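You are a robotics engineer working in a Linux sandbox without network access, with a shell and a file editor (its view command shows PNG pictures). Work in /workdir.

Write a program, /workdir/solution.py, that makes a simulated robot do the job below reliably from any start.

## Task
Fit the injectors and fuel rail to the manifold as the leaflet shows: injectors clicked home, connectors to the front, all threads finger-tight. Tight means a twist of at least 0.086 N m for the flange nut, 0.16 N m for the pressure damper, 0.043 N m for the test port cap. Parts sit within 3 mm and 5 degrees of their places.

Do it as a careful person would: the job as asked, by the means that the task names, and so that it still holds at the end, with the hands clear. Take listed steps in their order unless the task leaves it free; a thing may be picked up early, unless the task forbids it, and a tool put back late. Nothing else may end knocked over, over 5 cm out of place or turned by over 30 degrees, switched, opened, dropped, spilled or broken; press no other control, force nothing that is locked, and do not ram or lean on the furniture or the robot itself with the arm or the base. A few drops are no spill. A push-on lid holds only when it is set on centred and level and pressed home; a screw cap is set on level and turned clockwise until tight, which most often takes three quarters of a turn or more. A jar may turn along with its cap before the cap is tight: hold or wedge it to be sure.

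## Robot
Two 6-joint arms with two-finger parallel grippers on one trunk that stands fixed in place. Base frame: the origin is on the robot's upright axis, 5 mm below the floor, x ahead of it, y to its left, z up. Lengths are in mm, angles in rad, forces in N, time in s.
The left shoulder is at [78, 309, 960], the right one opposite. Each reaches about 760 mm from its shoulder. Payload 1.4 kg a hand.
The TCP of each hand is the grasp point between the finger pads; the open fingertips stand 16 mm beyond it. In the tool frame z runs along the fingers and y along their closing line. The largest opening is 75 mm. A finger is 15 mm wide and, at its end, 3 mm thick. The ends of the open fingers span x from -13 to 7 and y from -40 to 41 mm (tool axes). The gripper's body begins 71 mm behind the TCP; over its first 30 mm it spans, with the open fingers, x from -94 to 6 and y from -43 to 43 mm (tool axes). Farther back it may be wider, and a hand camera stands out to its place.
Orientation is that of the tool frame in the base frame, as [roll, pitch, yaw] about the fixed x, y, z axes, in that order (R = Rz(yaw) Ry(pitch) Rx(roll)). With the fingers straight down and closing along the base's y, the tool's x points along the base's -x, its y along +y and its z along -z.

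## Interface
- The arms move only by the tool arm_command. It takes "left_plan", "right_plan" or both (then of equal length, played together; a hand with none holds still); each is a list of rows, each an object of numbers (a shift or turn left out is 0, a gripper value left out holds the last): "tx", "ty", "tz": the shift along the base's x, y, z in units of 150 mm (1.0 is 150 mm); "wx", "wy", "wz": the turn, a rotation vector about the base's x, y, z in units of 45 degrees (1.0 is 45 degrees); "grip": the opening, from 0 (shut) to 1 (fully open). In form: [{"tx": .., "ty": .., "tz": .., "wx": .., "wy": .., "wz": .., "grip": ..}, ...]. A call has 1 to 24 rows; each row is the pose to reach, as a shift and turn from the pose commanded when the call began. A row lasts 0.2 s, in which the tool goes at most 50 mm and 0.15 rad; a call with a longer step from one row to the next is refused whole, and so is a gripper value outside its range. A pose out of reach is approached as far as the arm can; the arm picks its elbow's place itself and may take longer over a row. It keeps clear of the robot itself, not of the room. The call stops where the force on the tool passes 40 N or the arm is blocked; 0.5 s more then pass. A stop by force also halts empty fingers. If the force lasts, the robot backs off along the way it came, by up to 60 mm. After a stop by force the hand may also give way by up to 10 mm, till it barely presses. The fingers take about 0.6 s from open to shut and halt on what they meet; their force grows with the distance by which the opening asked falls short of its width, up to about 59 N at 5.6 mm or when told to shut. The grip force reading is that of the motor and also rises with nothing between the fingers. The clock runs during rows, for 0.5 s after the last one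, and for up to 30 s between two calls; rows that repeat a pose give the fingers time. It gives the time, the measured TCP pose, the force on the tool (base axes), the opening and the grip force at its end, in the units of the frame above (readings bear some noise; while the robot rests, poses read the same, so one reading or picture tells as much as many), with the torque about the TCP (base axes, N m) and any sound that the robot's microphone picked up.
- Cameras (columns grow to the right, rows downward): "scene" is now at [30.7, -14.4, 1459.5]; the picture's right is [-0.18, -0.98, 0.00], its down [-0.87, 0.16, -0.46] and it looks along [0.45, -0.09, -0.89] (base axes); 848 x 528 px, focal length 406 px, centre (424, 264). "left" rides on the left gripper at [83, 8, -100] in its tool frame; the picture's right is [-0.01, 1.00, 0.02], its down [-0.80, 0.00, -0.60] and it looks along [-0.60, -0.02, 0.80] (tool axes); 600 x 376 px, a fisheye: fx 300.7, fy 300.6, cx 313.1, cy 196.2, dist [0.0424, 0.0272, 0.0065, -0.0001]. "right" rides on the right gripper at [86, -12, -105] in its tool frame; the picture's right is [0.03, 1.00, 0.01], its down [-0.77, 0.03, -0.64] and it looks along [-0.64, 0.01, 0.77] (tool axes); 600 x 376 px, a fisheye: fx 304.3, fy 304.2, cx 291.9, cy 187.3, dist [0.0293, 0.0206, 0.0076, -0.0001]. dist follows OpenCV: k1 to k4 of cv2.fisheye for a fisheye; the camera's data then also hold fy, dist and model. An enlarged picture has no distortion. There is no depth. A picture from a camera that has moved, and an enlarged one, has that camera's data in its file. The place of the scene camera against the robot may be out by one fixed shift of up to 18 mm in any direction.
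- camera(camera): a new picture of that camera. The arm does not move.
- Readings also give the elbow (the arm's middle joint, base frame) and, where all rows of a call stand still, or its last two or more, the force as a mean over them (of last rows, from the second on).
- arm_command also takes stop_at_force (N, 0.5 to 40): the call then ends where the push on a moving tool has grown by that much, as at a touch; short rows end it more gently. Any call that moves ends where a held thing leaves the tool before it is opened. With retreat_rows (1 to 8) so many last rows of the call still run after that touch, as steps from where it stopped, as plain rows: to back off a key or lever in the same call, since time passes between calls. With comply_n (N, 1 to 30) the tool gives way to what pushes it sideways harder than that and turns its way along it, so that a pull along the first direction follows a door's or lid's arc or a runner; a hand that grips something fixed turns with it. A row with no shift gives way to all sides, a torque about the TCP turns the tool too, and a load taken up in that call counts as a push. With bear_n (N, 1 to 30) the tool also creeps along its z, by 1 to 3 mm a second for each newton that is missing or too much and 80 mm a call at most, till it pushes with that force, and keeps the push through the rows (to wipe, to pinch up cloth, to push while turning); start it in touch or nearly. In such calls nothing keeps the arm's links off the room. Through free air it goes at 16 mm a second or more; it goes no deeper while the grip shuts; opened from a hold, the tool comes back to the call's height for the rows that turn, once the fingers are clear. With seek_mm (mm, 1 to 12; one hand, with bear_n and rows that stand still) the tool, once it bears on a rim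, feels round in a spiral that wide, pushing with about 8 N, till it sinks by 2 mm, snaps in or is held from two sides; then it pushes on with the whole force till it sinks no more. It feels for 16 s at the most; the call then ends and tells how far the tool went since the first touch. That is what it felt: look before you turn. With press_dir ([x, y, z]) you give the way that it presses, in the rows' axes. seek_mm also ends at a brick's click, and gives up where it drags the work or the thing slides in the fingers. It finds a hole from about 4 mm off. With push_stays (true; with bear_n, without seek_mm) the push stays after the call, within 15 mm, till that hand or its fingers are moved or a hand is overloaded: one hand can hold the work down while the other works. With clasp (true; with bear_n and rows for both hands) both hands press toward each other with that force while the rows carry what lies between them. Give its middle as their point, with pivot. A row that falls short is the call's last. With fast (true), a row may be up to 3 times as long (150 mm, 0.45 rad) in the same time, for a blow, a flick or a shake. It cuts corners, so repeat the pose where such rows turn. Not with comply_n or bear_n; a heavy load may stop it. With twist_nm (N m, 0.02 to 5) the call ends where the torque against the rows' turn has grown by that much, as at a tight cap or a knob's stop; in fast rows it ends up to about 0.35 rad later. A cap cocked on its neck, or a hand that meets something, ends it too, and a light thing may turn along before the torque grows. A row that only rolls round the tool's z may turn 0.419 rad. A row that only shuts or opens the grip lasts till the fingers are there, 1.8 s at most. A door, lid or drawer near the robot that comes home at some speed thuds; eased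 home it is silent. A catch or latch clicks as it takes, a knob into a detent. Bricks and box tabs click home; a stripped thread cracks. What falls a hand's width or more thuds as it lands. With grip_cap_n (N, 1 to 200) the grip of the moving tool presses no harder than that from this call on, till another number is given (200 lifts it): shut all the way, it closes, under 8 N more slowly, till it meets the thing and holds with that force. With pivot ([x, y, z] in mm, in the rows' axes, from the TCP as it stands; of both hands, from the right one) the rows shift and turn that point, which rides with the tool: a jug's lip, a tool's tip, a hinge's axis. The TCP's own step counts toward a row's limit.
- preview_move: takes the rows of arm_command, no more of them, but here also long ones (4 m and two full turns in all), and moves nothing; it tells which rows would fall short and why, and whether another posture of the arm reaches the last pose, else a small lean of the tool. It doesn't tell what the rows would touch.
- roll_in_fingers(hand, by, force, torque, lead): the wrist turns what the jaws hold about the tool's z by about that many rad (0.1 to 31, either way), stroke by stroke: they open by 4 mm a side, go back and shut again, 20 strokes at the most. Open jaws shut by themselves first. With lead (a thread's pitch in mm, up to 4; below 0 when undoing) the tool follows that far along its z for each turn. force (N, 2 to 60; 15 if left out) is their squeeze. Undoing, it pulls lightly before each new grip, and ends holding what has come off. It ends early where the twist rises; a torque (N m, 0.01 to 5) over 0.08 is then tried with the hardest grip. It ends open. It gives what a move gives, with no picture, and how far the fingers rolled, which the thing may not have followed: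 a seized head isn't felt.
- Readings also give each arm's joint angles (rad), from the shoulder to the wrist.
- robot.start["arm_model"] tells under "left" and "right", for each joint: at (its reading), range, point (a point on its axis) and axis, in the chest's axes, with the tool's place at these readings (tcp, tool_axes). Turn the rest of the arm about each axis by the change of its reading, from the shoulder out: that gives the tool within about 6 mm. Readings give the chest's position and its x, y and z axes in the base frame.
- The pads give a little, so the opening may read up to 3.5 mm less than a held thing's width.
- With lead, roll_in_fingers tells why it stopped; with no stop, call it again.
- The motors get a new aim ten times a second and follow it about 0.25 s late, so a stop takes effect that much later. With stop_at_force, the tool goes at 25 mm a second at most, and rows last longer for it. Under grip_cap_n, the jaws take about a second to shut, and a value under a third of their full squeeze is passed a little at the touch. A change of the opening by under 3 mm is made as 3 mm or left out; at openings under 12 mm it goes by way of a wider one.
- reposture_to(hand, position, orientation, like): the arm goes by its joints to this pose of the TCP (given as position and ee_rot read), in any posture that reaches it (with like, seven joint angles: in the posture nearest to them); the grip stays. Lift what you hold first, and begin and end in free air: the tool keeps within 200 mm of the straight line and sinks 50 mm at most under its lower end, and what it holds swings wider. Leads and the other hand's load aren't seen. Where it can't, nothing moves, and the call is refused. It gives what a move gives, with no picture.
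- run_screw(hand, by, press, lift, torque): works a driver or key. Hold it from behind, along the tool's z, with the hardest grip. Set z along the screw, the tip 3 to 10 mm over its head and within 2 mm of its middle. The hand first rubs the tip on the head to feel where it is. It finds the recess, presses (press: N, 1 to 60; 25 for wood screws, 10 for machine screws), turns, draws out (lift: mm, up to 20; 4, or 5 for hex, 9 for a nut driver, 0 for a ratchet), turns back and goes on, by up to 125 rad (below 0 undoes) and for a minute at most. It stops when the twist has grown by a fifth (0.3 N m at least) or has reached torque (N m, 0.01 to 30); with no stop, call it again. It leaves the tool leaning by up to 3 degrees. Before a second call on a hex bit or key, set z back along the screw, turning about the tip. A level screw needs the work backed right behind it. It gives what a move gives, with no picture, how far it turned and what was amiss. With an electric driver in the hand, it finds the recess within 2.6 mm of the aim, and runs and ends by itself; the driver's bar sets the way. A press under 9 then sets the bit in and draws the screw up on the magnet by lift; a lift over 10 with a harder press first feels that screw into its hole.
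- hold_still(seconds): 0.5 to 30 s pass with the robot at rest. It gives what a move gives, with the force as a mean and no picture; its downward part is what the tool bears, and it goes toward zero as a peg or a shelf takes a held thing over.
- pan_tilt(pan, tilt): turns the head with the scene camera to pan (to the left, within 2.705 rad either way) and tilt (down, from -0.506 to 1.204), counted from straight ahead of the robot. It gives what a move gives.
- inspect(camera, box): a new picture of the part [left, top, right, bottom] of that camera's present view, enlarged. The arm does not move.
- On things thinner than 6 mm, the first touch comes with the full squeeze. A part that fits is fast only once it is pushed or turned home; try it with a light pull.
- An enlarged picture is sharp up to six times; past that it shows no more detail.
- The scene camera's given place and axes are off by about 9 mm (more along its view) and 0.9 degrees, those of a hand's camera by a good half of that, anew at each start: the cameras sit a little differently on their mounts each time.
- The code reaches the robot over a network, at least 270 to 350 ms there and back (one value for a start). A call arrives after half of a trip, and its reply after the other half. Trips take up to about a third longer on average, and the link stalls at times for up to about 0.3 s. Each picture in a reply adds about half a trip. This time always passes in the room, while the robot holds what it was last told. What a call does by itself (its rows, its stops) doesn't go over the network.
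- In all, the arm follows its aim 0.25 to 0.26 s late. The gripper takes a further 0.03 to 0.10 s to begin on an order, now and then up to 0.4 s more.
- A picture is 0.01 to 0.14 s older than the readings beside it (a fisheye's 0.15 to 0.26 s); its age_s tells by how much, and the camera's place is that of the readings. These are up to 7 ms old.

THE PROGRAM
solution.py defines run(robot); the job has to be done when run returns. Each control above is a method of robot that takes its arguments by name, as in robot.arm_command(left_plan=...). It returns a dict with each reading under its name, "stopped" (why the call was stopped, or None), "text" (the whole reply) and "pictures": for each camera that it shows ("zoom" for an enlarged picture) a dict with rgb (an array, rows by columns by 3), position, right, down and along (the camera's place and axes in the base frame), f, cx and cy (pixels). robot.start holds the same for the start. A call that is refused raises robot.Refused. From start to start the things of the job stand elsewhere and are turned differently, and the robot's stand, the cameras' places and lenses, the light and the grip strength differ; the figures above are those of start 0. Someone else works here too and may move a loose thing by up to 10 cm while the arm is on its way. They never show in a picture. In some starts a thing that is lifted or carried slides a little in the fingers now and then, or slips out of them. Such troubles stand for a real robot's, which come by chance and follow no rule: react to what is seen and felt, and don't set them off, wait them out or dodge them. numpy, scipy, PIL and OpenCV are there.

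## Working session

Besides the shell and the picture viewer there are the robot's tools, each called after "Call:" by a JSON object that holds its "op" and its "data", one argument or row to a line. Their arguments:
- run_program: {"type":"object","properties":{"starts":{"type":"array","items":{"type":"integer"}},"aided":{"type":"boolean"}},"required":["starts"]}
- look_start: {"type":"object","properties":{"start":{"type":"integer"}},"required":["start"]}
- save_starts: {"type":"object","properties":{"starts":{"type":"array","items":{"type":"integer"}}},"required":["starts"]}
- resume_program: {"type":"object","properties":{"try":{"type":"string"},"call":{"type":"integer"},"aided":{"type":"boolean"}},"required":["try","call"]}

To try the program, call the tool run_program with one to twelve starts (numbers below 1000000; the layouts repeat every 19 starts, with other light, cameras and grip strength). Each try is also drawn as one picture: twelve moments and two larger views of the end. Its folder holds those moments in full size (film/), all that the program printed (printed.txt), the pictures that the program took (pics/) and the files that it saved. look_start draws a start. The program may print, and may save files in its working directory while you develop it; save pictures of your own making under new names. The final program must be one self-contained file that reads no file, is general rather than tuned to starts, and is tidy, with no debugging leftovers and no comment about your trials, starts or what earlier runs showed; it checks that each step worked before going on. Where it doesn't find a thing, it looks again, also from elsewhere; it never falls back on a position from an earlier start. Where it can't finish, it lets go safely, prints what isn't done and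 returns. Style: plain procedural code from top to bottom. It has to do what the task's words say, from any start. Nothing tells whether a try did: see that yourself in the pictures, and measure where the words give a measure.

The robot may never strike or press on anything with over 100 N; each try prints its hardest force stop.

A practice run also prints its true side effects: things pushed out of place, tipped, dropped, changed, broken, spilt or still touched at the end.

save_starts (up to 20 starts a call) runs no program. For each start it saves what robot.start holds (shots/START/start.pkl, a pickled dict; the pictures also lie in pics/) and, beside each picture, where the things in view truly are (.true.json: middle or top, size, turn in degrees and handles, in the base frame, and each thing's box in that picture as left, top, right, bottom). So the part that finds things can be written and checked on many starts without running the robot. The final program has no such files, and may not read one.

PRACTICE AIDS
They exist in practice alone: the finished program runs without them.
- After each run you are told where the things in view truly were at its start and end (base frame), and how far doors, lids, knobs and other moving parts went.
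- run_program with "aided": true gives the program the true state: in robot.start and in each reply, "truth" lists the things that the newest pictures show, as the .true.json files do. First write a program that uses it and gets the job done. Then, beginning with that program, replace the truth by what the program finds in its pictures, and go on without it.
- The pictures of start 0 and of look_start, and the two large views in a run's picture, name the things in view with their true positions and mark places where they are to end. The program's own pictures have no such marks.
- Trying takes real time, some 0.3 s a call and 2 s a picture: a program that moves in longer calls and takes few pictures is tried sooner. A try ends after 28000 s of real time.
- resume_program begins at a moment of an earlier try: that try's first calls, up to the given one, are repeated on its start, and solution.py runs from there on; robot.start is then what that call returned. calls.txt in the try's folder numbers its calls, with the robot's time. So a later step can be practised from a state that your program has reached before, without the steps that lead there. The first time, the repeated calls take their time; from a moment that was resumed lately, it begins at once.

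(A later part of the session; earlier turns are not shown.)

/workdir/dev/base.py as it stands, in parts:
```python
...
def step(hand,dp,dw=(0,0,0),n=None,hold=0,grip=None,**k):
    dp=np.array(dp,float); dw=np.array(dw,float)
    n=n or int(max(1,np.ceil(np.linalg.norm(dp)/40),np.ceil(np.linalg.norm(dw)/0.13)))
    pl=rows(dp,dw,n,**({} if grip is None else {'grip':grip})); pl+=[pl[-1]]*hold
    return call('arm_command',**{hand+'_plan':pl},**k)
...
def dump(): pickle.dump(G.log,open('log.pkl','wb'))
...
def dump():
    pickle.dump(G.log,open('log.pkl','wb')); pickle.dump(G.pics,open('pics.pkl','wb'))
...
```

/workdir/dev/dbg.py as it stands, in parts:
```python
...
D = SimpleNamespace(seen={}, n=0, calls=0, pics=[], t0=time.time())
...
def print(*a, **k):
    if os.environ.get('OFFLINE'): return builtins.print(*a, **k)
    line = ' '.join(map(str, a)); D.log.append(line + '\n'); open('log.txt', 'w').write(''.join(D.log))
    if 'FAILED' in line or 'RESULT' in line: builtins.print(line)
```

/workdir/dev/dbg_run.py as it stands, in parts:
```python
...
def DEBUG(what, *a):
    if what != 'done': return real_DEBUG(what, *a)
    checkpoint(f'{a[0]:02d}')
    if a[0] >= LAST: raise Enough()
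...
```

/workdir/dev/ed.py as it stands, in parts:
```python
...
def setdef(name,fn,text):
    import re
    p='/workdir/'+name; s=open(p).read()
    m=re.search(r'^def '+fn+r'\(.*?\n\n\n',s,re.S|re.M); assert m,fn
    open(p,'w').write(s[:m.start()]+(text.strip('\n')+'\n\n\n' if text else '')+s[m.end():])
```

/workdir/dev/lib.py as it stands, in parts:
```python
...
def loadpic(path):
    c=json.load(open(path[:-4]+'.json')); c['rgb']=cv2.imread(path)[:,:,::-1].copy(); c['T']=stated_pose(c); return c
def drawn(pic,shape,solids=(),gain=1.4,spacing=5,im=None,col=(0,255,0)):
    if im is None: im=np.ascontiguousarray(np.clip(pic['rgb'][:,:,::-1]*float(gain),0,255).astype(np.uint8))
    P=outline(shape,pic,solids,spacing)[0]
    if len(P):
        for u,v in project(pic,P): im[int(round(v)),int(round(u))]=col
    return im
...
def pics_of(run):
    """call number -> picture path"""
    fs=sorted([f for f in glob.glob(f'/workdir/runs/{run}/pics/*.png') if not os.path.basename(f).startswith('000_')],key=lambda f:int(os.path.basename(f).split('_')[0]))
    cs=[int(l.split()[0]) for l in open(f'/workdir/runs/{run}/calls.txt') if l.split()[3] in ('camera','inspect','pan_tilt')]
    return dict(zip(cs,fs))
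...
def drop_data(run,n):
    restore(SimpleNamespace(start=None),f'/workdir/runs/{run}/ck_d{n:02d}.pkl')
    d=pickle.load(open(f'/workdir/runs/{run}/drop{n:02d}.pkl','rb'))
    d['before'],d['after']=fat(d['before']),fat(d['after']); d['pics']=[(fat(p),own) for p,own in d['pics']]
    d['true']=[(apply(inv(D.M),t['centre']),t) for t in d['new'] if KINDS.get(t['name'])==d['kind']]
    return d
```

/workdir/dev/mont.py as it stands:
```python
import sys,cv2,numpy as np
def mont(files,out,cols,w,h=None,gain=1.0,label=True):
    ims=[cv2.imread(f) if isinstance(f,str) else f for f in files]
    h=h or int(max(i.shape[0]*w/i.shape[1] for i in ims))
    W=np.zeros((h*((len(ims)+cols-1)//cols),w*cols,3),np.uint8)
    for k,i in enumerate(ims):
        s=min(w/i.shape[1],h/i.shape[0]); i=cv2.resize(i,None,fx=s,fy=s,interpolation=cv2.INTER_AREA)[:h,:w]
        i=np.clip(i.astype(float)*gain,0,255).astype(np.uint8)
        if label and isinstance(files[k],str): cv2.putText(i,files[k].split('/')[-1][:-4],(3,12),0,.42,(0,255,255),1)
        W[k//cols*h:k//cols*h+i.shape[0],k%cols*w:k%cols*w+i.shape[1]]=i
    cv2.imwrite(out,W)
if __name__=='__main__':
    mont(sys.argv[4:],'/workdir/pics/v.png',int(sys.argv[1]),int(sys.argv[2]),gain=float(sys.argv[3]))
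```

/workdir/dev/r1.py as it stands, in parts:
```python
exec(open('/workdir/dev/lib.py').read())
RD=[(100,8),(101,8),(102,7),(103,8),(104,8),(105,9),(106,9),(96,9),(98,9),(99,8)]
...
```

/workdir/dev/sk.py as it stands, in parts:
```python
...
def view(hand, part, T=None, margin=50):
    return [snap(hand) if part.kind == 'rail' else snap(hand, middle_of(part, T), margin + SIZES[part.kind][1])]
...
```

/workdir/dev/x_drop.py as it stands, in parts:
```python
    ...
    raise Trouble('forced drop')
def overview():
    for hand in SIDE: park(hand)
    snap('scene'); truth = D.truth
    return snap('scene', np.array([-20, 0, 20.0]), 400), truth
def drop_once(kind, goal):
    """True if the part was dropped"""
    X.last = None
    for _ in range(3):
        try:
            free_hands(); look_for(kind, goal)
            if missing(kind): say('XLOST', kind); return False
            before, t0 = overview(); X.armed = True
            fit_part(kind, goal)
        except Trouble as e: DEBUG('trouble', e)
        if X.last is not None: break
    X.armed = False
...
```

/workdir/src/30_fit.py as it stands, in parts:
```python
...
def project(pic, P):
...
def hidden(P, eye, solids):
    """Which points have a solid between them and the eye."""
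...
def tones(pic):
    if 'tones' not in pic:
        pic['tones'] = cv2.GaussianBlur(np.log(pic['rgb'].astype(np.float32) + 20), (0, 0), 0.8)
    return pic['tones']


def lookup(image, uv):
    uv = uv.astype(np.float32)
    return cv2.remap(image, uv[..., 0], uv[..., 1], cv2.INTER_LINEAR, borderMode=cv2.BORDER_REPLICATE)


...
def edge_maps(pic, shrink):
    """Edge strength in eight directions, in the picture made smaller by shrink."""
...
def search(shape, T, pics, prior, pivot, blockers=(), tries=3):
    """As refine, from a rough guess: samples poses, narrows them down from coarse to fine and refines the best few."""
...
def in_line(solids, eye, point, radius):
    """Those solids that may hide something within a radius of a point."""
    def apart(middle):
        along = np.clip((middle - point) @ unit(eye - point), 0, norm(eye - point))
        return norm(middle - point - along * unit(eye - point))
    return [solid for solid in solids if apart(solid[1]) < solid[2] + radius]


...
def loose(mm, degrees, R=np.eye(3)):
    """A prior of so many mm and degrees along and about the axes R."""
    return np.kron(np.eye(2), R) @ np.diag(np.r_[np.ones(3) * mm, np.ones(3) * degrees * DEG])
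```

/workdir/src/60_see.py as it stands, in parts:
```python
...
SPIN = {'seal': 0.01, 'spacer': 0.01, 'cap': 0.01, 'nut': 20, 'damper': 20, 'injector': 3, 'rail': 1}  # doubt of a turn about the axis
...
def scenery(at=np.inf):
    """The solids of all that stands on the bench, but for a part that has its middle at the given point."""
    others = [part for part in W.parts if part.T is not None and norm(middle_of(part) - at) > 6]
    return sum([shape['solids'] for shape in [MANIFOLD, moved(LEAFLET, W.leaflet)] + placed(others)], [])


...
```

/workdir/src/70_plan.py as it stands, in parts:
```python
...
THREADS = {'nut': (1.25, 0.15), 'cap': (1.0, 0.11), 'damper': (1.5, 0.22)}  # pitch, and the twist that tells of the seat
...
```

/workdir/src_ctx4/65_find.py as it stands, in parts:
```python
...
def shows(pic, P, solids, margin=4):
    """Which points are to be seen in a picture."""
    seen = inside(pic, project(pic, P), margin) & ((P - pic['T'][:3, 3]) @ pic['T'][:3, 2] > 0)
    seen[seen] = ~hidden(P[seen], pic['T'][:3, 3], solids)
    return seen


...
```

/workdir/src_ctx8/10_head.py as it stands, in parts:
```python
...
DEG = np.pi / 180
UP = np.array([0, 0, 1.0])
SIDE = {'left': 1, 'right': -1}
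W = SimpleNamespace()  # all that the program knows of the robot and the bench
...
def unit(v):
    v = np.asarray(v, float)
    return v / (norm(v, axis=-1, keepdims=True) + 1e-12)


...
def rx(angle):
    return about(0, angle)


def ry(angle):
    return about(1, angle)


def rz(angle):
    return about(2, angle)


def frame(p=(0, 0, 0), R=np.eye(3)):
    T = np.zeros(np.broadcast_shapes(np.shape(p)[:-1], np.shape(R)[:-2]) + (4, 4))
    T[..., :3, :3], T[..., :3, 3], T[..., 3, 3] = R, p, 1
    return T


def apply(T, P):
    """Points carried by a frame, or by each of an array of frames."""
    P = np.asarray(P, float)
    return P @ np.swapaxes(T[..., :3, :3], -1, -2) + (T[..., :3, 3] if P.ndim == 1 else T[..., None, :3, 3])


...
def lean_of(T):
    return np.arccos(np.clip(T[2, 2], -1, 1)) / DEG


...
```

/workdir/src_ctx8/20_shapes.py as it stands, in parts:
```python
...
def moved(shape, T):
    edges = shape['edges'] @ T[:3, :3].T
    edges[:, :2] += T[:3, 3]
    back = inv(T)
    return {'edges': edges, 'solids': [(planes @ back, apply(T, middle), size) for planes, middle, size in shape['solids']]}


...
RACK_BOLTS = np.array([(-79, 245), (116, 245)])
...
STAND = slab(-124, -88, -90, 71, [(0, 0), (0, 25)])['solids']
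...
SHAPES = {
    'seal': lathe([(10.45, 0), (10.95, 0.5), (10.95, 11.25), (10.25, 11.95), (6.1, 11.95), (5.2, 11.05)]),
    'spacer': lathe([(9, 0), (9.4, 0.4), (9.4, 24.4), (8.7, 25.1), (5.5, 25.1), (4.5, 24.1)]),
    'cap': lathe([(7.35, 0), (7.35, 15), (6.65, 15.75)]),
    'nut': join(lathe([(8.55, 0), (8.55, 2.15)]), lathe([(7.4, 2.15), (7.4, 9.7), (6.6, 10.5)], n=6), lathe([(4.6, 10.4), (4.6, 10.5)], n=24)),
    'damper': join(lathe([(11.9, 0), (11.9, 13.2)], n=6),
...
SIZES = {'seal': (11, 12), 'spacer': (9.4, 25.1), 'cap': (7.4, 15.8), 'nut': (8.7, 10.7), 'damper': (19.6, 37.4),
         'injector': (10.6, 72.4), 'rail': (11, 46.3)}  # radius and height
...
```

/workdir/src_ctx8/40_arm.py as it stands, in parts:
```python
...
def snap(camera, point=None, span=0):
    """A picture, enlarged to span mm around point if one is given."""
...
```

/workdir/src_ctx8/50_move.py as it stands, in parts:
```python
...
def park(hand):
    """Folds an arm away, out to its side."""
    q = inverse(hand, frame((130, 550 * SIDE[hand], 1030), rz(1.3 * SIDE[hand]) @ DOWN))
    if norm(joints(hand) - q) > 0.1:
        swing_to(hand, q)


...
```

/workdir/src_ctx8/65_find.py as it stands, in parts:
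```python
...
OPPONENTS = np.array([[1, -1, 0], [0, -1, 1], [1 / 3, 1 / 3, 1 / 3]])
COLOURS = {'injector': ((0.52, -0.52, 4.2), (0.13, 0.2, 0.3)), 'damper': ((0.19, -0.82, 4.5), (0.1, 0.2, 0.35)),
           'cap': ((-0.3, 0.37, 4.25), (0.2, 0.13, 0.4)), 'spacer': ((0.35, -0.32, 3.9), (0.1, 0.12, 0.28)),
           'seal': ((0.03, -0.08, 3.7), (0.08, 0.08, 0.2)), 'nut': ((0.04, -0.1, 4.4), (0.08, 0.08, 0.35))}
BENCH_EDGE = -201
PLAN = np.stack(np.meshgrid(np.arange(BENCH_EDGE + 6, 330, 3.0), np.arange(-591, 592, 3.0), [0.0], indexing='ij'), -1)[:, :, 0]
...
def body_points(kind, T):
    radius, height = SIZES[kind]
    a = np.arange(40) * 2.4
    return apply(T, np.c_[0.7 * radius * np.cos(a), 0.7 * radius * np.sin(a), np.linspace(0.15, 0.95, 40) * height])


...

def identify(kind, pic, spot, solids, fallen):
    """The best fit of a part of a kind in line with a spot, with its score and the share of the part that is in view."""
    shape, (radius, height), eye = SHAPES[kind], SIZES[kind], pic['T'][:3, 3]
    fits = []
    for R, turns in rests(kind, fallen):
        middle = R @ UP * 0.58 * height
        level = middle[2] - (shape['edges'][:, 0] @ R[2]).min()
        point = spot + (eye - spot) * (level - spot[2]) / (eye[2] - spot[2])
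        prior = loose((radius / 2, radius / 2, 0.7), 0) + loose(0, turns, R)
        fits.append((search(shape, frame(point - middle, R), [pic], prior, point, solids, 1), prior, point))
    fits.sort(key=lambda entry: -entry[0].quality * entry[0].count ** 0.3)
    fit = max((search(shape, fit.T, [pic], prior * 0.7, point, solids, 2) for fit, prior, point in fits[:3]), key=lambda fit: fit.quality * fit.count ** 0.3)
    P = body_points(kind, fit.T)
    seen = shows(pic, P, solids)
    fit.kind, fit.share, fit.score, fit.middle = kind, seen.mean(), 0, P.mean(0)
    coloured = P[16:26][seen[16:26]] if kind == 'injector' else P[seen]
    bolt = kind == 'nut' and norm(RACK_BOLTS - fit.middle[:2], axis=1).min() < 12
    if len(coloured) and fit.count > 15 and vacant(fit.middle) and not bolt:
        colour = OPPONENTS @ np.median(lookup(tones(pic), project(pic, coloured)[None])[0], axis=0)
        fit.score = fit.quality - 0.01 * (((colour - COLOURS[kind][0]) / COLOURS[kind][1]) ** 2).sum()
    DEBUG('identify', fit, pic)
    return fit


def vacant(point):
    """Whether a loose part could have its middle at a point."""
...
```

View /workdir/pics/v.png

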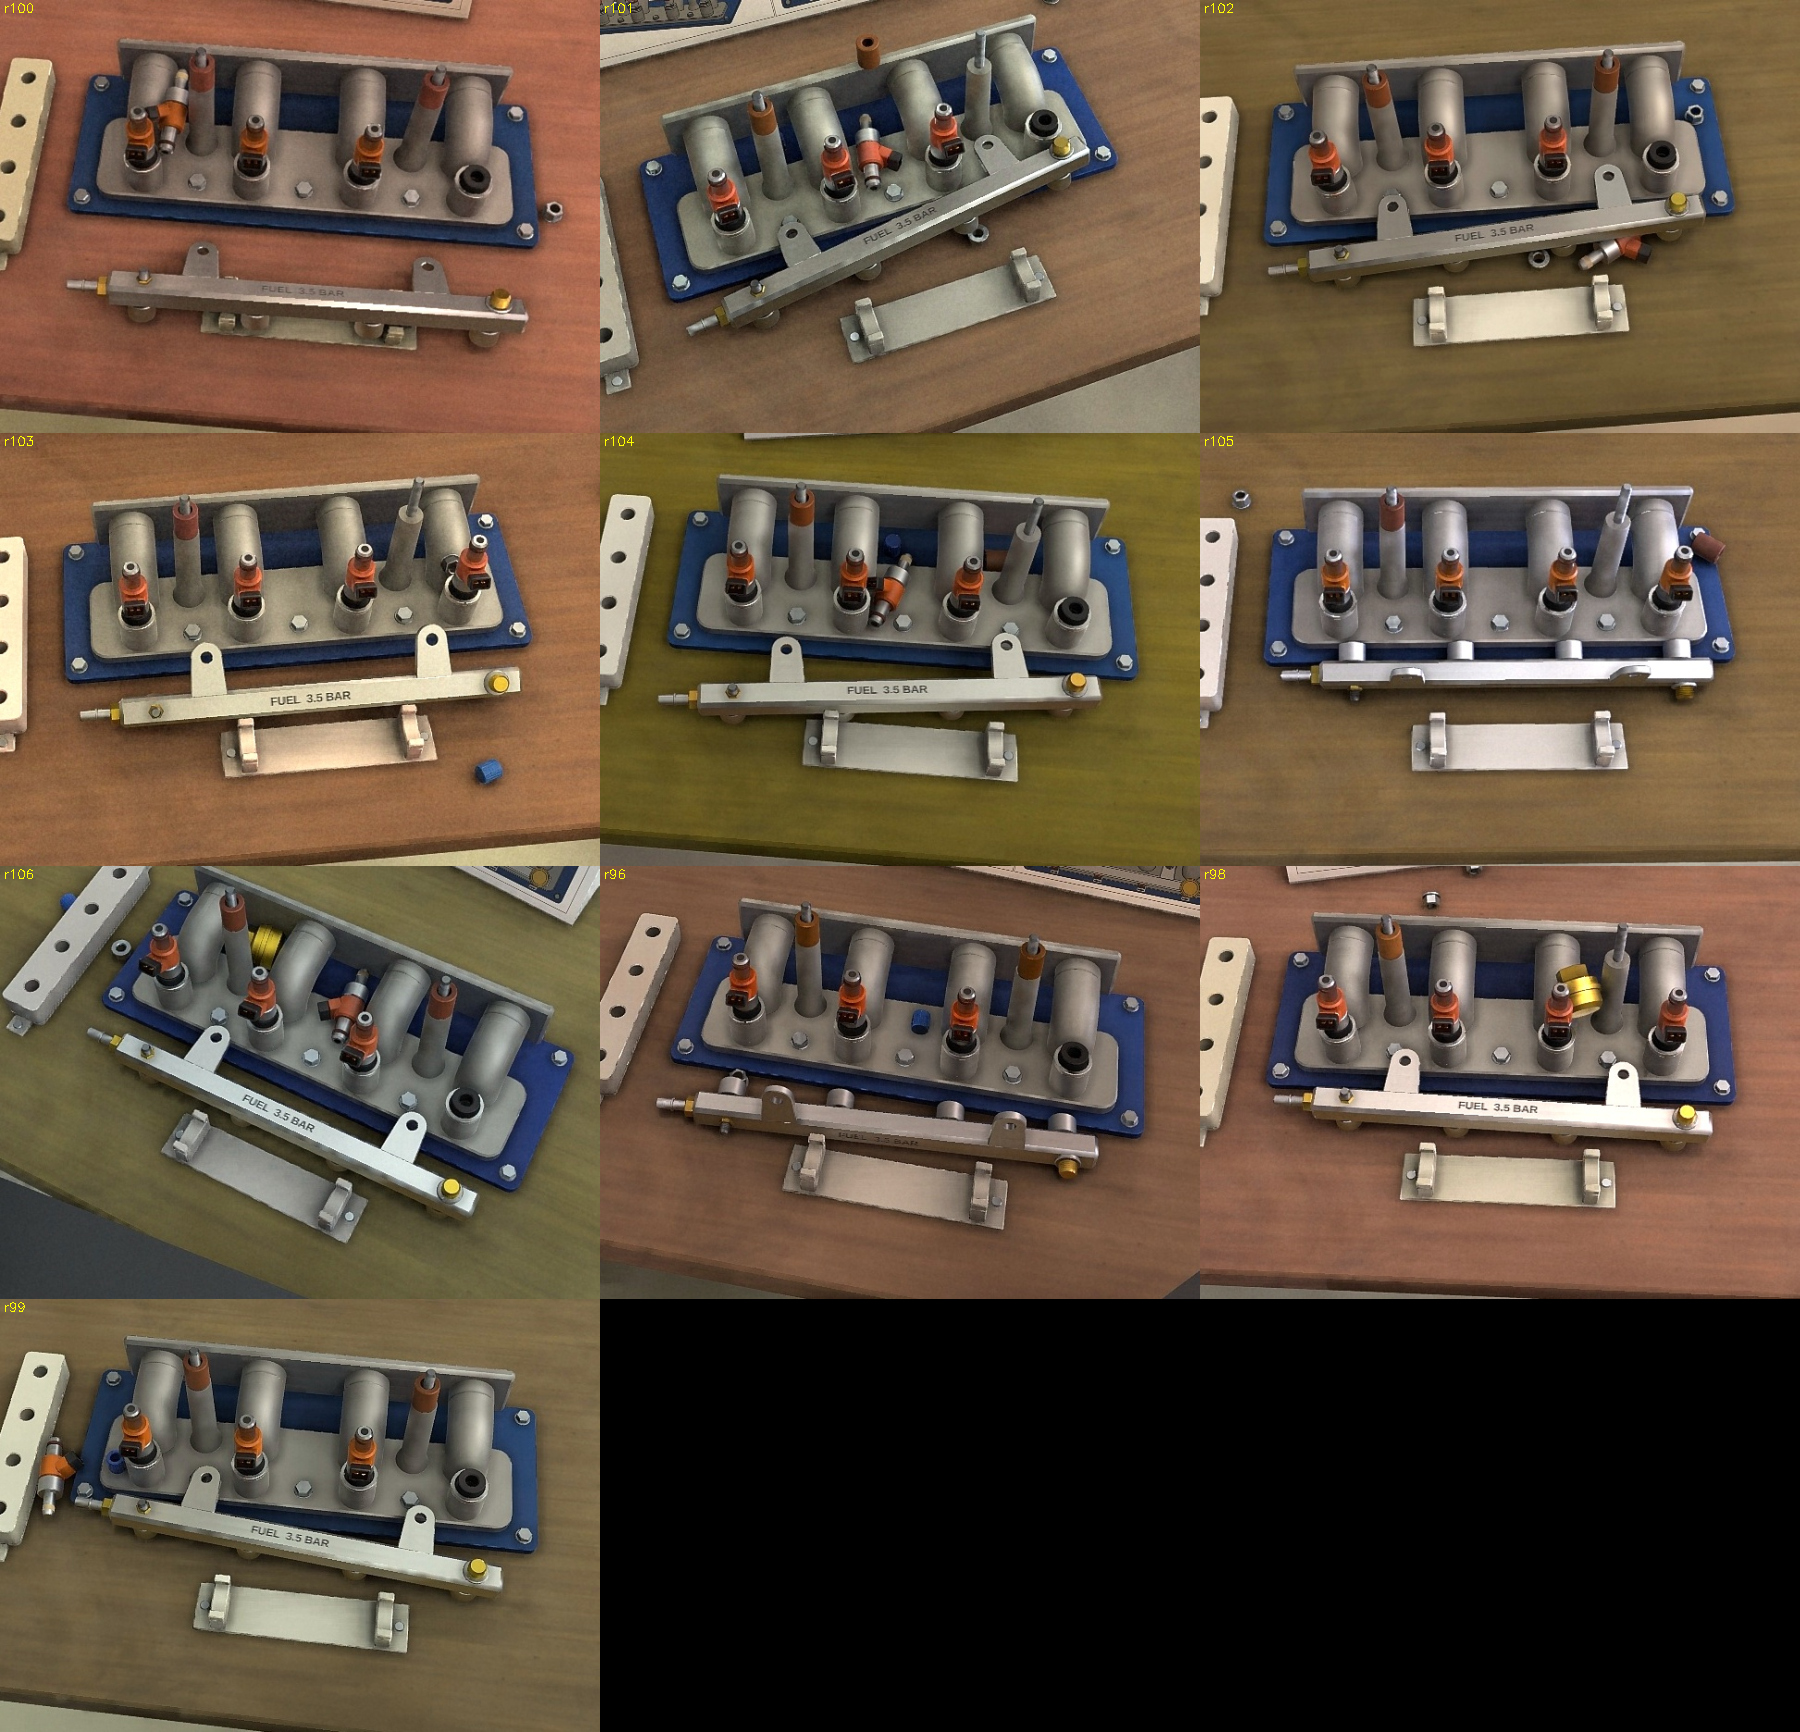

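```bash
cd /workdir && python - <<'E'
exec(open('/workdir/dev/ed.py').read())
setdef('src/65_find.py','rests','''
def rests(kind, fallen, propped):
    """The ways that a part can stand, lie if it may have fallen, and lean if it may be propped: its axes, and the spread of its turns about them."""
    lean, spin = (4, 16) if kind == 'injector' else (0.3, SPIN[kind])
    lean, slant = (12, 12) if propped else (lean, 7)
    ways = [(rz(yaw * DEG), (lean, lean, spin)) for yaw in {'injector': range(0, 360, 60), 'nut': (0, 30)}.get(kind, [0])]
    if fallen or kind == 'injector':
        tilts = (40, 75, 105, 140) if propped else {'nut': [106], 'damper': [76, 101]}.get(kind, [90])
        rolls = (83, 150, 210, 277) if kind == 'injector' else [30]
        ways += [(rz(k * np.pi / 6) @ ry(tilt * DEG) @ rz(roll * DEG), (slant, slant, spin)) for k in range(12) for tilt in tilts for roll in rolls]
        ways += [(rx(np.pi), (lean, lean, spin))] * (kind in THREADS)
    return ways
''')
setdef('src/65_find.py','spots','''
def peaks(P, score, least):
    """The points of a grid at which a score peaks, the best first."""
    high = (score >= cv2.dilate(score, np.ones((11, 11)))) & (score > least)
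    return P[high][np.argsort(-score[high])][:5]


def spots(kind, pic, solids):
    """Points over the bench where a picture has a kind's colour and edges that run all ways."""
    radius, height = SIZES[kind]
    P = PLAN + UP * min(0.8 * height, 30)
    uv = project(pic, P.reshape(-1, 3)).reshape(*P.shape[:2], 2)
    seen = shows(pic, P.reshape(-1, 3), solids).reshape(P.shape[:2])
    like = np.exp(-0.5 * (((lookup(tones(pic), uv) @ OPPONENTS.T - COLOURS[kind][0]) / COLOURS[kind][1]) ** 2).sum(-1))
    edges = lookup(cv2.GaussianBlur(np.maximum(np.dstack(edge_maps(pic, 1)[::2]) - 0.02, 0), (0, 0), 3), uv)
    near = cv2.GaussianBlur(np.dstack([seen, like, edges]) * seen[..., None], (0, 0), radius / 4)
    return peaks(P, np.sqrt(near[..., 1] * near[..., 2:].min(-1) / (near[..., 0] + 0.05)), 0.045)


def changes(pic):
    """How surely each pixel of an overview differs from the overview before this step."""
    difference = tones(pic) - tones(W.before)
    return np.clip(norm(difference - np.median(difference, axis=(0, 1)), axis=2) / 0.3 - 0.4, 0, 1)


def changed_spots(kind, pic):
    """Points on the bench, or on what stands there, where an overview has changed as if a part of a kind lay there."""
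    radius, height = SIZES[kind]
    P, eye = PLAN + UP * min(radius, height / 2), pic['T'][:3, 3]
    changed = lookup(changes(pic), project(pic, P.reshape(-1, 3)).reshape(*P.shape[:2], 2)) * shows(pic, P.reshape(-1, 3), arm_solids()).reshape(P.shape[:2])
    for spot in peaks(P, np.sqrt(cv2.GaussianBlur(changed, (0, 0), 1) * cv2.GaussianBlur(changed, (0, 0), max(radius, height / 2) / 5)), 0.08):
        line = spot + np.outer(np.arange(0, 200, 1.5), unit(eye - spot))
        yield line[np.argmax(~hidden(line, eye, scenery()) & vacant(line, 0.9 * spot[2]))]
''')
setdef('src/65_find.py','identify','''
def identify(kind, pic, spot, solids, fallen):
    """The best fit of a part of a kind in line with a spot, with its score and the share of the part that is in view."""
    shape, (radius, height), eye = SHAPES[kind], SIZES[kind], pic['T'][:3, 3]
    propped, solids = fallen and not vacant(spot, max(radius, height / 2)), in_line(solids, eye, spot, radius + height)
    fits = []
    for R, turns in rests(kind, fallen, propped):
        middle = R @ UP * 0.58 * height
        level = middle[2] - (shape['edges'][:, 0] @ R[2]).min()
        point = spot + (eye - spot) * (max(level, propped * spot[2]) - spot[2]) / (eye[2] - spot[2])
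        prior = loose((radius / 2, radius / 2, 3 if propped else 0.7), 0) + loose(0, turns, R)
        fits.append((search(shape, frame(point - middle, R), [pic], prior, point, solids, 1), prior, point))
    fits.sort(key=lambda entry: -entry[0].quality * entry[0].count ** 0.3)
    fit = max((search(shape, fit.T, [pic], prior * 0.7, point, solids, 2) for fit, prior, point in fits[:3]), key=lambda fit: fit.quality * fit.count ** 0.3)
    P = body_points(kind, fit.T)
    seen = shows(pic, P, solids)
    fit.kind, fit.share, fit.score, fit.middle = kind, seen.mean(), 0, P.mean(0)
    coloured = P[16:26][seen[16:26]] if kind == 'injector' else P[seen]
    bolt = kind == 'nut' and norm(RACK_BOLTS - fit.middle[:2], axis=1).min() < 12
    if len(coloured) and fit.count > 15 and vacant(fit.middle, 1.5) and not bolt:
        colour = OPPONENTS @ np.median(lookup(tones(pic), project(pic, coloured)[None])[0], axis=0)
        fit.score = fit.quality - 0.01 * (((colour - COLOURS[kind][0]) / COLOURS[kind][1]) ** 2).sum()
    DEBUG('identify', fit, pic)
    return fit
''')
setdef('src/65_find.py','vacant','''
def vacant(P, margin=4):
    """Whether a point, or each of many, is over the bench with so much room around it."""
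    return (P[..., 0] > BENCH_EDGE) & np.all([(P @ planes[:, :3].T + planes[:, 3]).max(-1) > margin for planes, _, _ in scenery() + STAND], axis=0)
''')
E
cat >> dev/lib.py <<'E'
def drop_full(run,n):
    d=drop_data(run,n); ps=pics_of(run); ks=[k for k in sorted(ps) if k<=D.calls and ps[k].endswith('scene.png')]
    a,b=loadpic(ps[ks[-2]]),loadpic(ps[ks[-1]]); a['T']=b['T']=eye('scene'); W.before=a; d['full']=b
    return d
ALLDROPS=[(os.path.basename(os.path.dirname(f)),int(f[-6:-4])) for f in sorted(glob.glob('/workdir/runs/050_*/drop*.pkl'))]
E
cat > dev/r2.py <<'E'
exec(open('/workdir/dev/lib.py').read())
def arm_solids(): return []
for run,n in ALLDROPS:
    d=drop_full(run,n)
    if d['kind']=='rail': continue
    sp=np.array([s for s in changed_spots(d['kind'],d['full'])]).reshape(-1,3)
    out=f"{run[9:]}/{n} {d['kind']} n={len(sp)}"
    for p,t in d['true'][:1]:
        if len(sp):
            k=norm(sp-p,axis=1).argmin(); out+=f" true {p.round()} rank {k} err {(sp[k]-p).round()}"
    if not d['true']: out+=' unseen '+str(sp.round().tolist())
    if not d['true'] or d['pics'] or norm(sp[k]-p)>6: print(out.replace('.','').replace('  ',' '))
E
python dev/r2.py
```

```text
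100/1 injector n=3 true [ 39 119 65] rank 1 err [-5 -5 -1]
100/2 spacer n=5 true [ 205 -234  13] rank 1 err [-7 3 -4]
100/3 damper n=5 true [-106 -369  19] rank 0 err [-11 12 -0]
100/4 damper n=4 true [ -85 -349  19] rank 1 err [-8 19 -0]
100/5 cap n=5 true [-296  40 -594] rank 2 err [101 179 601]
100/6 nut n=2 true [ -4 -231  6] rank 0 err [-20  3 -1]
100/7 nut n=5 true [  8 -209  6] rank 0 err [-5 8 -1]
101/1 injector n=4 true [37 1 28] rank 0 err [-4 5 -0]
101/2 spacer n=5 true [ 96 -11 86] rank 3 err [-13 15 -71]
101/3 damper n=3 true [ 170 -139  18] rank 0 err [-8 16 1]
101/4 damper n=5 true [-108 -325  19] rank 0 err [-6 16 -0]
101/5 cap n=5 true [83 80 15] rank 0 err [ 76 -65 -8]
102/1 injector n=5 true [-58 -99 10] rank 1 err [-8 18 1]
102/2 spacer n=2 true [ 44 -317  10] rank 0 err [-8 8 -1]
102/3 damper n=2 true [-513 -358 -721] rank 0 err [495 160 751]
102/4 cap n=4 true [ -8 116 142] rank 0 err [1 3 1]
102/6 nut n=5 true [ 66 -176  13] rank 3 err [-91 -1  5]
103/1 injector n=5 true [ -3 -124  78] rank 1 err [-13  5 32]
103/2 spacer n=5 true [ 131 -318  9] rank 0 err [-8 9 0]
103/3 damper n=4 true [ 68 -219  19] rank 1 err [-14  6 -0]
103/4 damper n=3 true [ -30 -391  19] rank 0 err [-15 13 -0]
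103/7 nut n=5 true [ 23 -128  52] rank 1 err [0 6 2]
104/1 injector n=2 true [27 16 36] rank 0 err [-5 -6 -8]
104/2 spacer n=3 true [ 69 -80 18] rank 1 err [ 2 4 -2]
104/3 damper n=5 true [-435 -203 -721] rank 0 err [351 -1 740]
104/5 cap n=1 true [79 11 16] rank 0 err [ -4 -311  -9]
105/1 injector n=4 true [130 214 13] rank 0 err [-13 -1 -2]
105/2 spacer n=4 true [ 78 -186  17] rank 1 err [-3 5 -1]
105/3 damper n=2 true [ -99 -258  18] rank 1 err [-6 6 1]
105/4 damper n=2 true [ -46 -348  19] rank 0 err [-11  9 -0]
105/8 nut n=3 true [ 17 -323  7] rank 0 err [-5 5 -2]
106/2 spacer n=1 true [ 138 -106  12] rank 0 err [ 21 -17 -3]
106/3 damper n=2 true [  0 -531  19] rank 1 err [-3 12 -0]
106/4 damper n=5 true [73 86 31] rank 1 err [ 2 -5 17]
106/6 cap n=2 true [ 49 273  7] rank 1 err [-1 9 0]
95/1 injector n=5 true [ -84 -114  10] rank 1 err [ 6 -27  1]
95/2 damper n=3 true [ 47 -344  19] rank 1 err [-14 17 -0]
95/3 damper n=2 true [ -90 -230  19] rank 1 err [-12 17 -0]
95/4 cap n=5 true [-118 120  8] rank 1 err [-7 1 21]
96/1 injector n=5 true [143 213  9] rank 0 err [-14  3  2]
96/3 damper n=5 unseen [[-210, -2310, 190], [540, -2190, 190], [-210, -2730, 190], [3210, -5250, 190], [2370, -5280, 190]]
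96/4 damper n=5 unseen [[-210, -2310, 190], [630, -3720, 190], [3270, -5040, 190], [-210, -3060, 190], [2760, -4800, 190]]
96/5 cap n=5 unseen [[2790, -4830, 70], [3270, -5130, 70], [-420, 630, 70], [2490, -5340, 70], [-330, -5430, 70]]
96/6 cap n=5 unseen [[340, -100, 250], [30, -3120, 70], [-300, -5460, 70], [1830, -4860, 70], [1080, -4170, 70]]
96/7 nut n=5 true [-39 132  5] rank 2 err [ 81 -633  0]
96/8 nut n=5 unseen [[1170, -4500, 50], [2250, -5130, 50], [2460, -5460, 50], [-1440, -2910, 50], [-150, -3930, 50]]
97/1 injector n=2 true [41 12 28] rank 1 err [ 5 -13 -0]
97/2 spacer n=3 true [ 12 -224  12] rank 0 err [-3 5 -3]
97/3 damper n=2 true [-137 -208  18] rank 1 err [-16 16  1]
97/4 damper n=4 true [ 95 -235  19] rank 1 err [-20 10 -0]
97/7 nut n=5 true [ 66 -247  7] rank 0 err [ 6 1 -2]
97/8 nut n=4 true [ 11 -78 24] rank 1 err [-5 7 0]
98/1 injector n=2 true [ 40 214 11] rank 0 err [-1 -7 -0]
98/2 spacer n=5 true [101 -93 86] rank 0 err [ 64 -12 -77]
98/3 damper n=4 true [ -45 -312  19] rank 1 err [-9 9 -0]
98/4 damper n=5 true [ 28 -59 72] rank 3 err [-58 31 43]
98/5 cap n=5 true [-80 -40  9] rank 0 err [-14  2 24]
99/2 spacer n=1 true [ 58 -223  9] rank 0 err [-13 10  0]
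99/3 damper n=4 true [ 73 -433  19] rank 0 err [-13 13 -0]
99/4 damper n=3 true [-115 -397  19] rank 0 err [-8 13 -0]
99/6 cap n=5 true [ 1 158 27] rank 1 err [ 1 2 -2]
99/7 nut n=5 true [ 79 -91 15] rank 3 err [-107 137  76]
```

```bash
cd /workdir && cat > dev/r3.py <<'E'
exec(open('/workdir/dev/lib.py').read())
ims=[]
for s,n in [(100,4),(101,5),(102,6),(104,5),(98,4),(99,7),(96,7),(96,3)]:
    d=drop_full(f'050_start{s}',n); pic=d['full']
    u,v=project(pic,np.array([0,-80,20.]))[0].astype(int); box=np.s_[max(0,v-100):v+100,max(0,u-200):u+200]
    df=tones(pic)-tones(W.before); df=norm(df-np.median(df,axis=(0,1)),axis=2)
    z=tones(d['after'])-tones(d['before']); z=norm(z-np.median(z,axis=(0,1)),axis=2)
    ims+=[np.clip(pic['rgb'][box][:,:,::-1]*1.4,0,255).astype(np.uint8),cv2.applyColorMap(np.clip(df[box]*200,0,255).astype(np.uint8),2),cv2.applyColorMap(np.clip(z*200,0,255).astype(np.uint8),2)]
mont(ims,'/workdir/pics/v.png',3,440,230)
E
python dev/r3.py
```

```text
(no output)
```

View /workdir/pics/v.png

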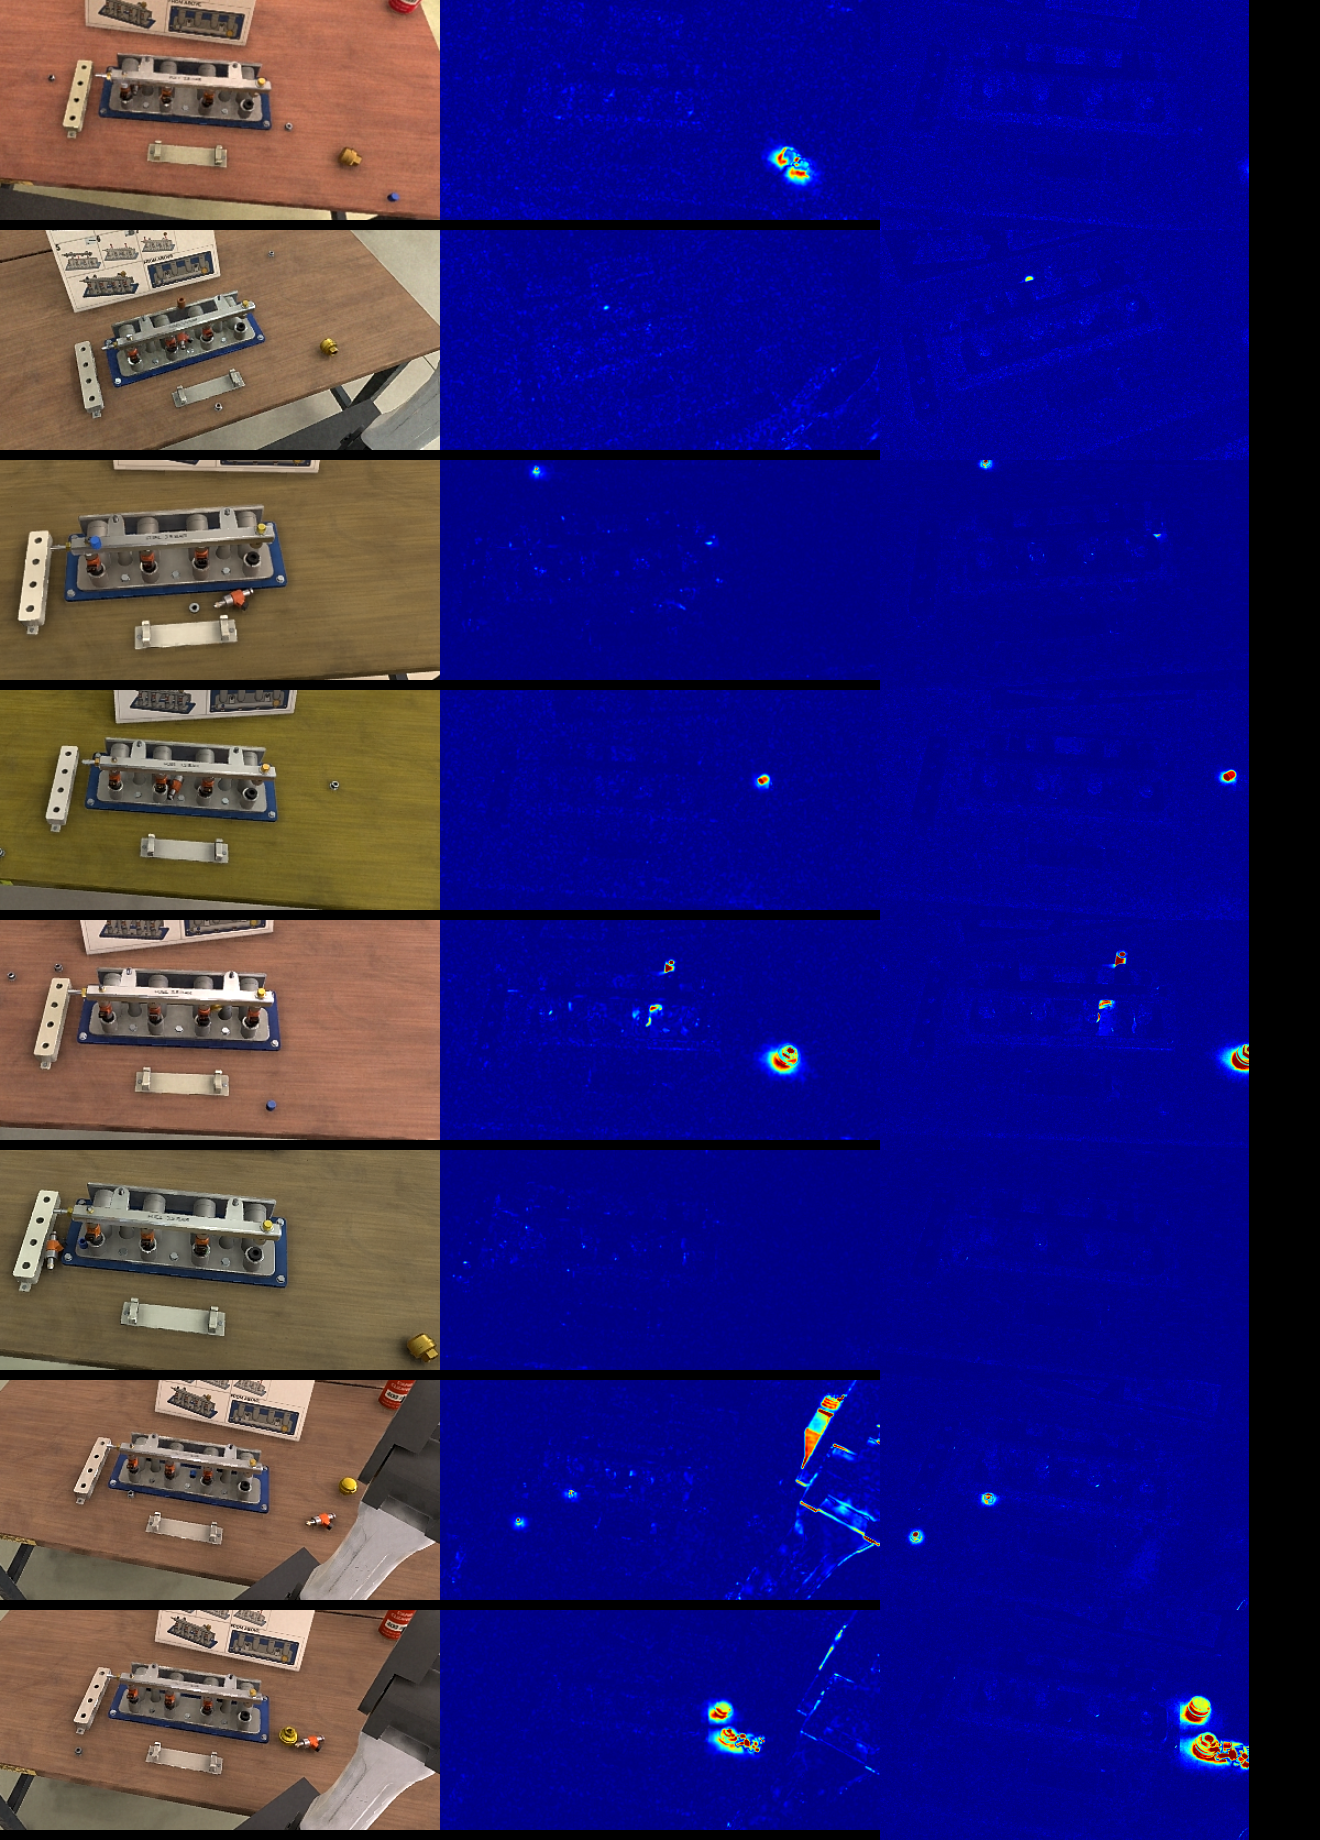

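```bash
cd /workdir && python - <<'E'
exec(open('/workdir/dev/ed.py').read())
setdef('src/65_find.py','changes','''
def overview():
    """A picture of the manifold and all around it, with both arms out of the way."""
    for hand in SIDE:
        park(hand)
    return snap('scene', np.array([-20, 0, 20.0]), 460)


def changes(pic, level):
    """How much an overview differs from the one before this step, at the points of the plan, raised to a level."""
    P = PLAN.reshape(-1, 3) + UP * level
    now, before = (lookup(tones(view), project({**view, 'T': pic['T']}, P).reshape(*PLAN.shape[:2], 2)) for view in (pic, W.before))
    seen = shows(pic, P, arm_solids(), 8).reshape(PLAN.shape[:2])
    return seen * np.clip(norm(now - before - np.median((now - before)[seen], axis=0), axis=2) - 0.2, 0, 1)
''')
setdef('src/65_find.py','changed_spots','''
def changed_spots(kind, pic):
    """Points on the bench, or on what stands there, where an overview has changed as if a part of a kind lay there."""
    least, most = sorted(np.multiply(SIZES[kind], (1, 0.5)))
    changed, eye = changes(pic, least), pic['T'][:3, 3]
    for spot in peaks(PLAN + UP * least, np.sqrt(cv2.GaussianBlur(changed, (0, 0), 0.8)) * cv2.GaussianBlur(changed, (0, 0), most / 5), 0.008):
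        line = spot + np.outer(np.arange(0, 200, 1.5), unit(eye - spot))
        yield line[np.argmax(~hidden(line + unit(eye - spot) * least, eye, scenery()) & vacant(line, 0.8 * least))]


def find_rail(pic):
    """The best fit of the rail, any way up, along the bars by which an overview has changed."""
    changed, yaws = np.sqrt(changes(pic, 25)), np.arange(-90, 90, 2) * DEG
    offsets = np.stack(np.meshgrid(*[np.arange(-210, 211, 3)] * 2, [0], indexing='ij'), -1)[:, :, 0]
    scores = []
    for yaw in yaws:
        across, along, _ = np.moveaxis(abs(offsets @ rz(yaw)), -1, 0)
        scores.append(cv2.filter2D(changed, -1, np.exp(-(across / 12) ** 2) * (1.0 * (along < 165) - 0.5 * (along < 210))))
    fits = []
    for *spot, yaw in peaks(np.dstack([PLAN + UP * 25, yaws[np.argmax(scores, axis=0)]]), np.max(scores, axis=0), 0.5 * np.max(scores))[:3]:
        for R in (rz(yaw + turn) @ ry(roll * DEG) for turn in (0, np.pi) for roll in range(0, 360, 30)):
            prior = loose((5, 12, 8), (2.5, 10, 1.5), rz(yaw))
            fits.append((search(SHAPES['rail'], frame(spot - R @ UP * 24.5, R), [pic], prior, np.array(spot), scenery(), 1), prior))
    fits.sort(key=lambda entry: -entry[0].quality)
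    return max((search(SHAPES['rail'], fit.T, [pic], prior * 0.7, apply(fit.T, UP * 24.5), scenery()) for fit, prior in fits[:4]), key=lambda fit: fit.quality)
''')
E
cat > dev/r4.py <<'E'
exec(open('/workdir/dev/lib.py').read())
def arm_solids(): return []
RD=[(100,8),(101,8),(102,7),(103,8),(104,8),(105,9),(106,9),(96,9),(98,9),(99,8)]
ims=[];out={}
for s,n in RD:
    d=drop_data(f'050_start{s}',n); W.before=d['before']; t0=time.time()
    fit=find_rail(d['after']); p,t=d['true'][0]
    def rep(fit): return f"q {fit.quality:.2f} err {(apply(fit.T,(19.6,15.2,23.15))-p).round(1)} lean {lean_of(fit.T):.0f}/{t.get('tilt')}"
    print(s,rep(fit),round(time.time()-t0)); out[s,n]=fit.T
    for pic,own in d['pics']:
        f2=search(SHAPES['rail'],fit.T,[pic],loose(4,0)+loose(0,(1.5,5,1),fit.T[:3,:3]),apply(fit.T,UP*23),own+scenery()); print('     hand',rep(f2)); out[s,n]=f2.T
    ims.append(drawn(d['after'],moved(SHAPES['rail'],fit.T),spacing=2)[150:-20,100:-100])
mont(ims,'/workdir/pics/v.png',3,560); pickle.dump(out,open('/workdir/data/rails.pkl','wb'))
E
python dev/r4.py
```

```text
100 q 0.65 err [-0.4 -0.2 -0.5] lean 22/22 4
     hand q 0.53 err [-0.6 -0.4 -0.6] lean 23/22
     hand q 0.64 err [-1.  -0.4 -0.1] lean 22/22
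101 q 0.69 err [ 1.4 -0.3 -1.4] lean 9/9 4
     hand q 0.67 err [ 1.3  0.4 -0.1] lean 9/9
     hand q 0.55 err [ 0.8 -0.3 -0.1] lean 10/9
102 q 0.61 err [ 0.   0.  -0.7] lean 4/3 4
     hand q 0.53 err [-0.  -0.  -0.5] lean 3/3
     hand q 0.60 err [ 0.1 -0.2 -0.4] lean 3/3
103 q 0.68 err [-1.   0.  -0.7] lean 30/35 4
     hand q 0.45 err [-0.2 -0.2  1. ] lean 34/35
     hand q 0.48 err [-0.   0.3 -0.7] lean 36/35
104 q 0.58 err [-0.3 -0.7 -0.4] lean 1/0 4
     hand q 0.48 err [ 0.  -0.5 -0.3] lean 0/0
     hand q 0.54 err [ 0.  -0.3 -0.4] lean 0/0
105 q 0.63 err [0.1 0.2 0.3] lean 110/110 5
     hand q 0.60 err [ 0.9 -0.2 -0.4] lean 110/110
     hand q 0.58 err [0.5 0.2 2.5] lean 107/110
106 q 0.61 err [ 1.2  0.8 -2.1] lean 1/0 4
     hand q 0.54 err [0.3 0.2 0.2] lean 0/0
     hand q 0.64 err [0.6 0.6 0.6] lean 0/0
96 q 0.61 err [ 0.7  0.3 -0.5] lean 90/90 4
     hand q 0.59 err [-0.4  0.2  0.2] lean 91/90
     hand q 0.61 err [ 0.6  0.4 -0.2] lean 90/90
98 q 0.66 err [ 1.1 -0.  -0.1] lean 0/0 4
     hand q 0.59 err [ 0.7 -0.1  0.2] lean 0/0
     hand q 0.56 err [0.6 0.4 0.8] lean 1/0
99 q 0.61 err [ 0.1 -0.5 -0.5] lean 1/0 4
     hand q 0.61 err [ 0.4 -0.7 -0. ] lean 0/0
     hand q 0.68 err [ 0.1 -0.5  0.5] lean 0/0
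```

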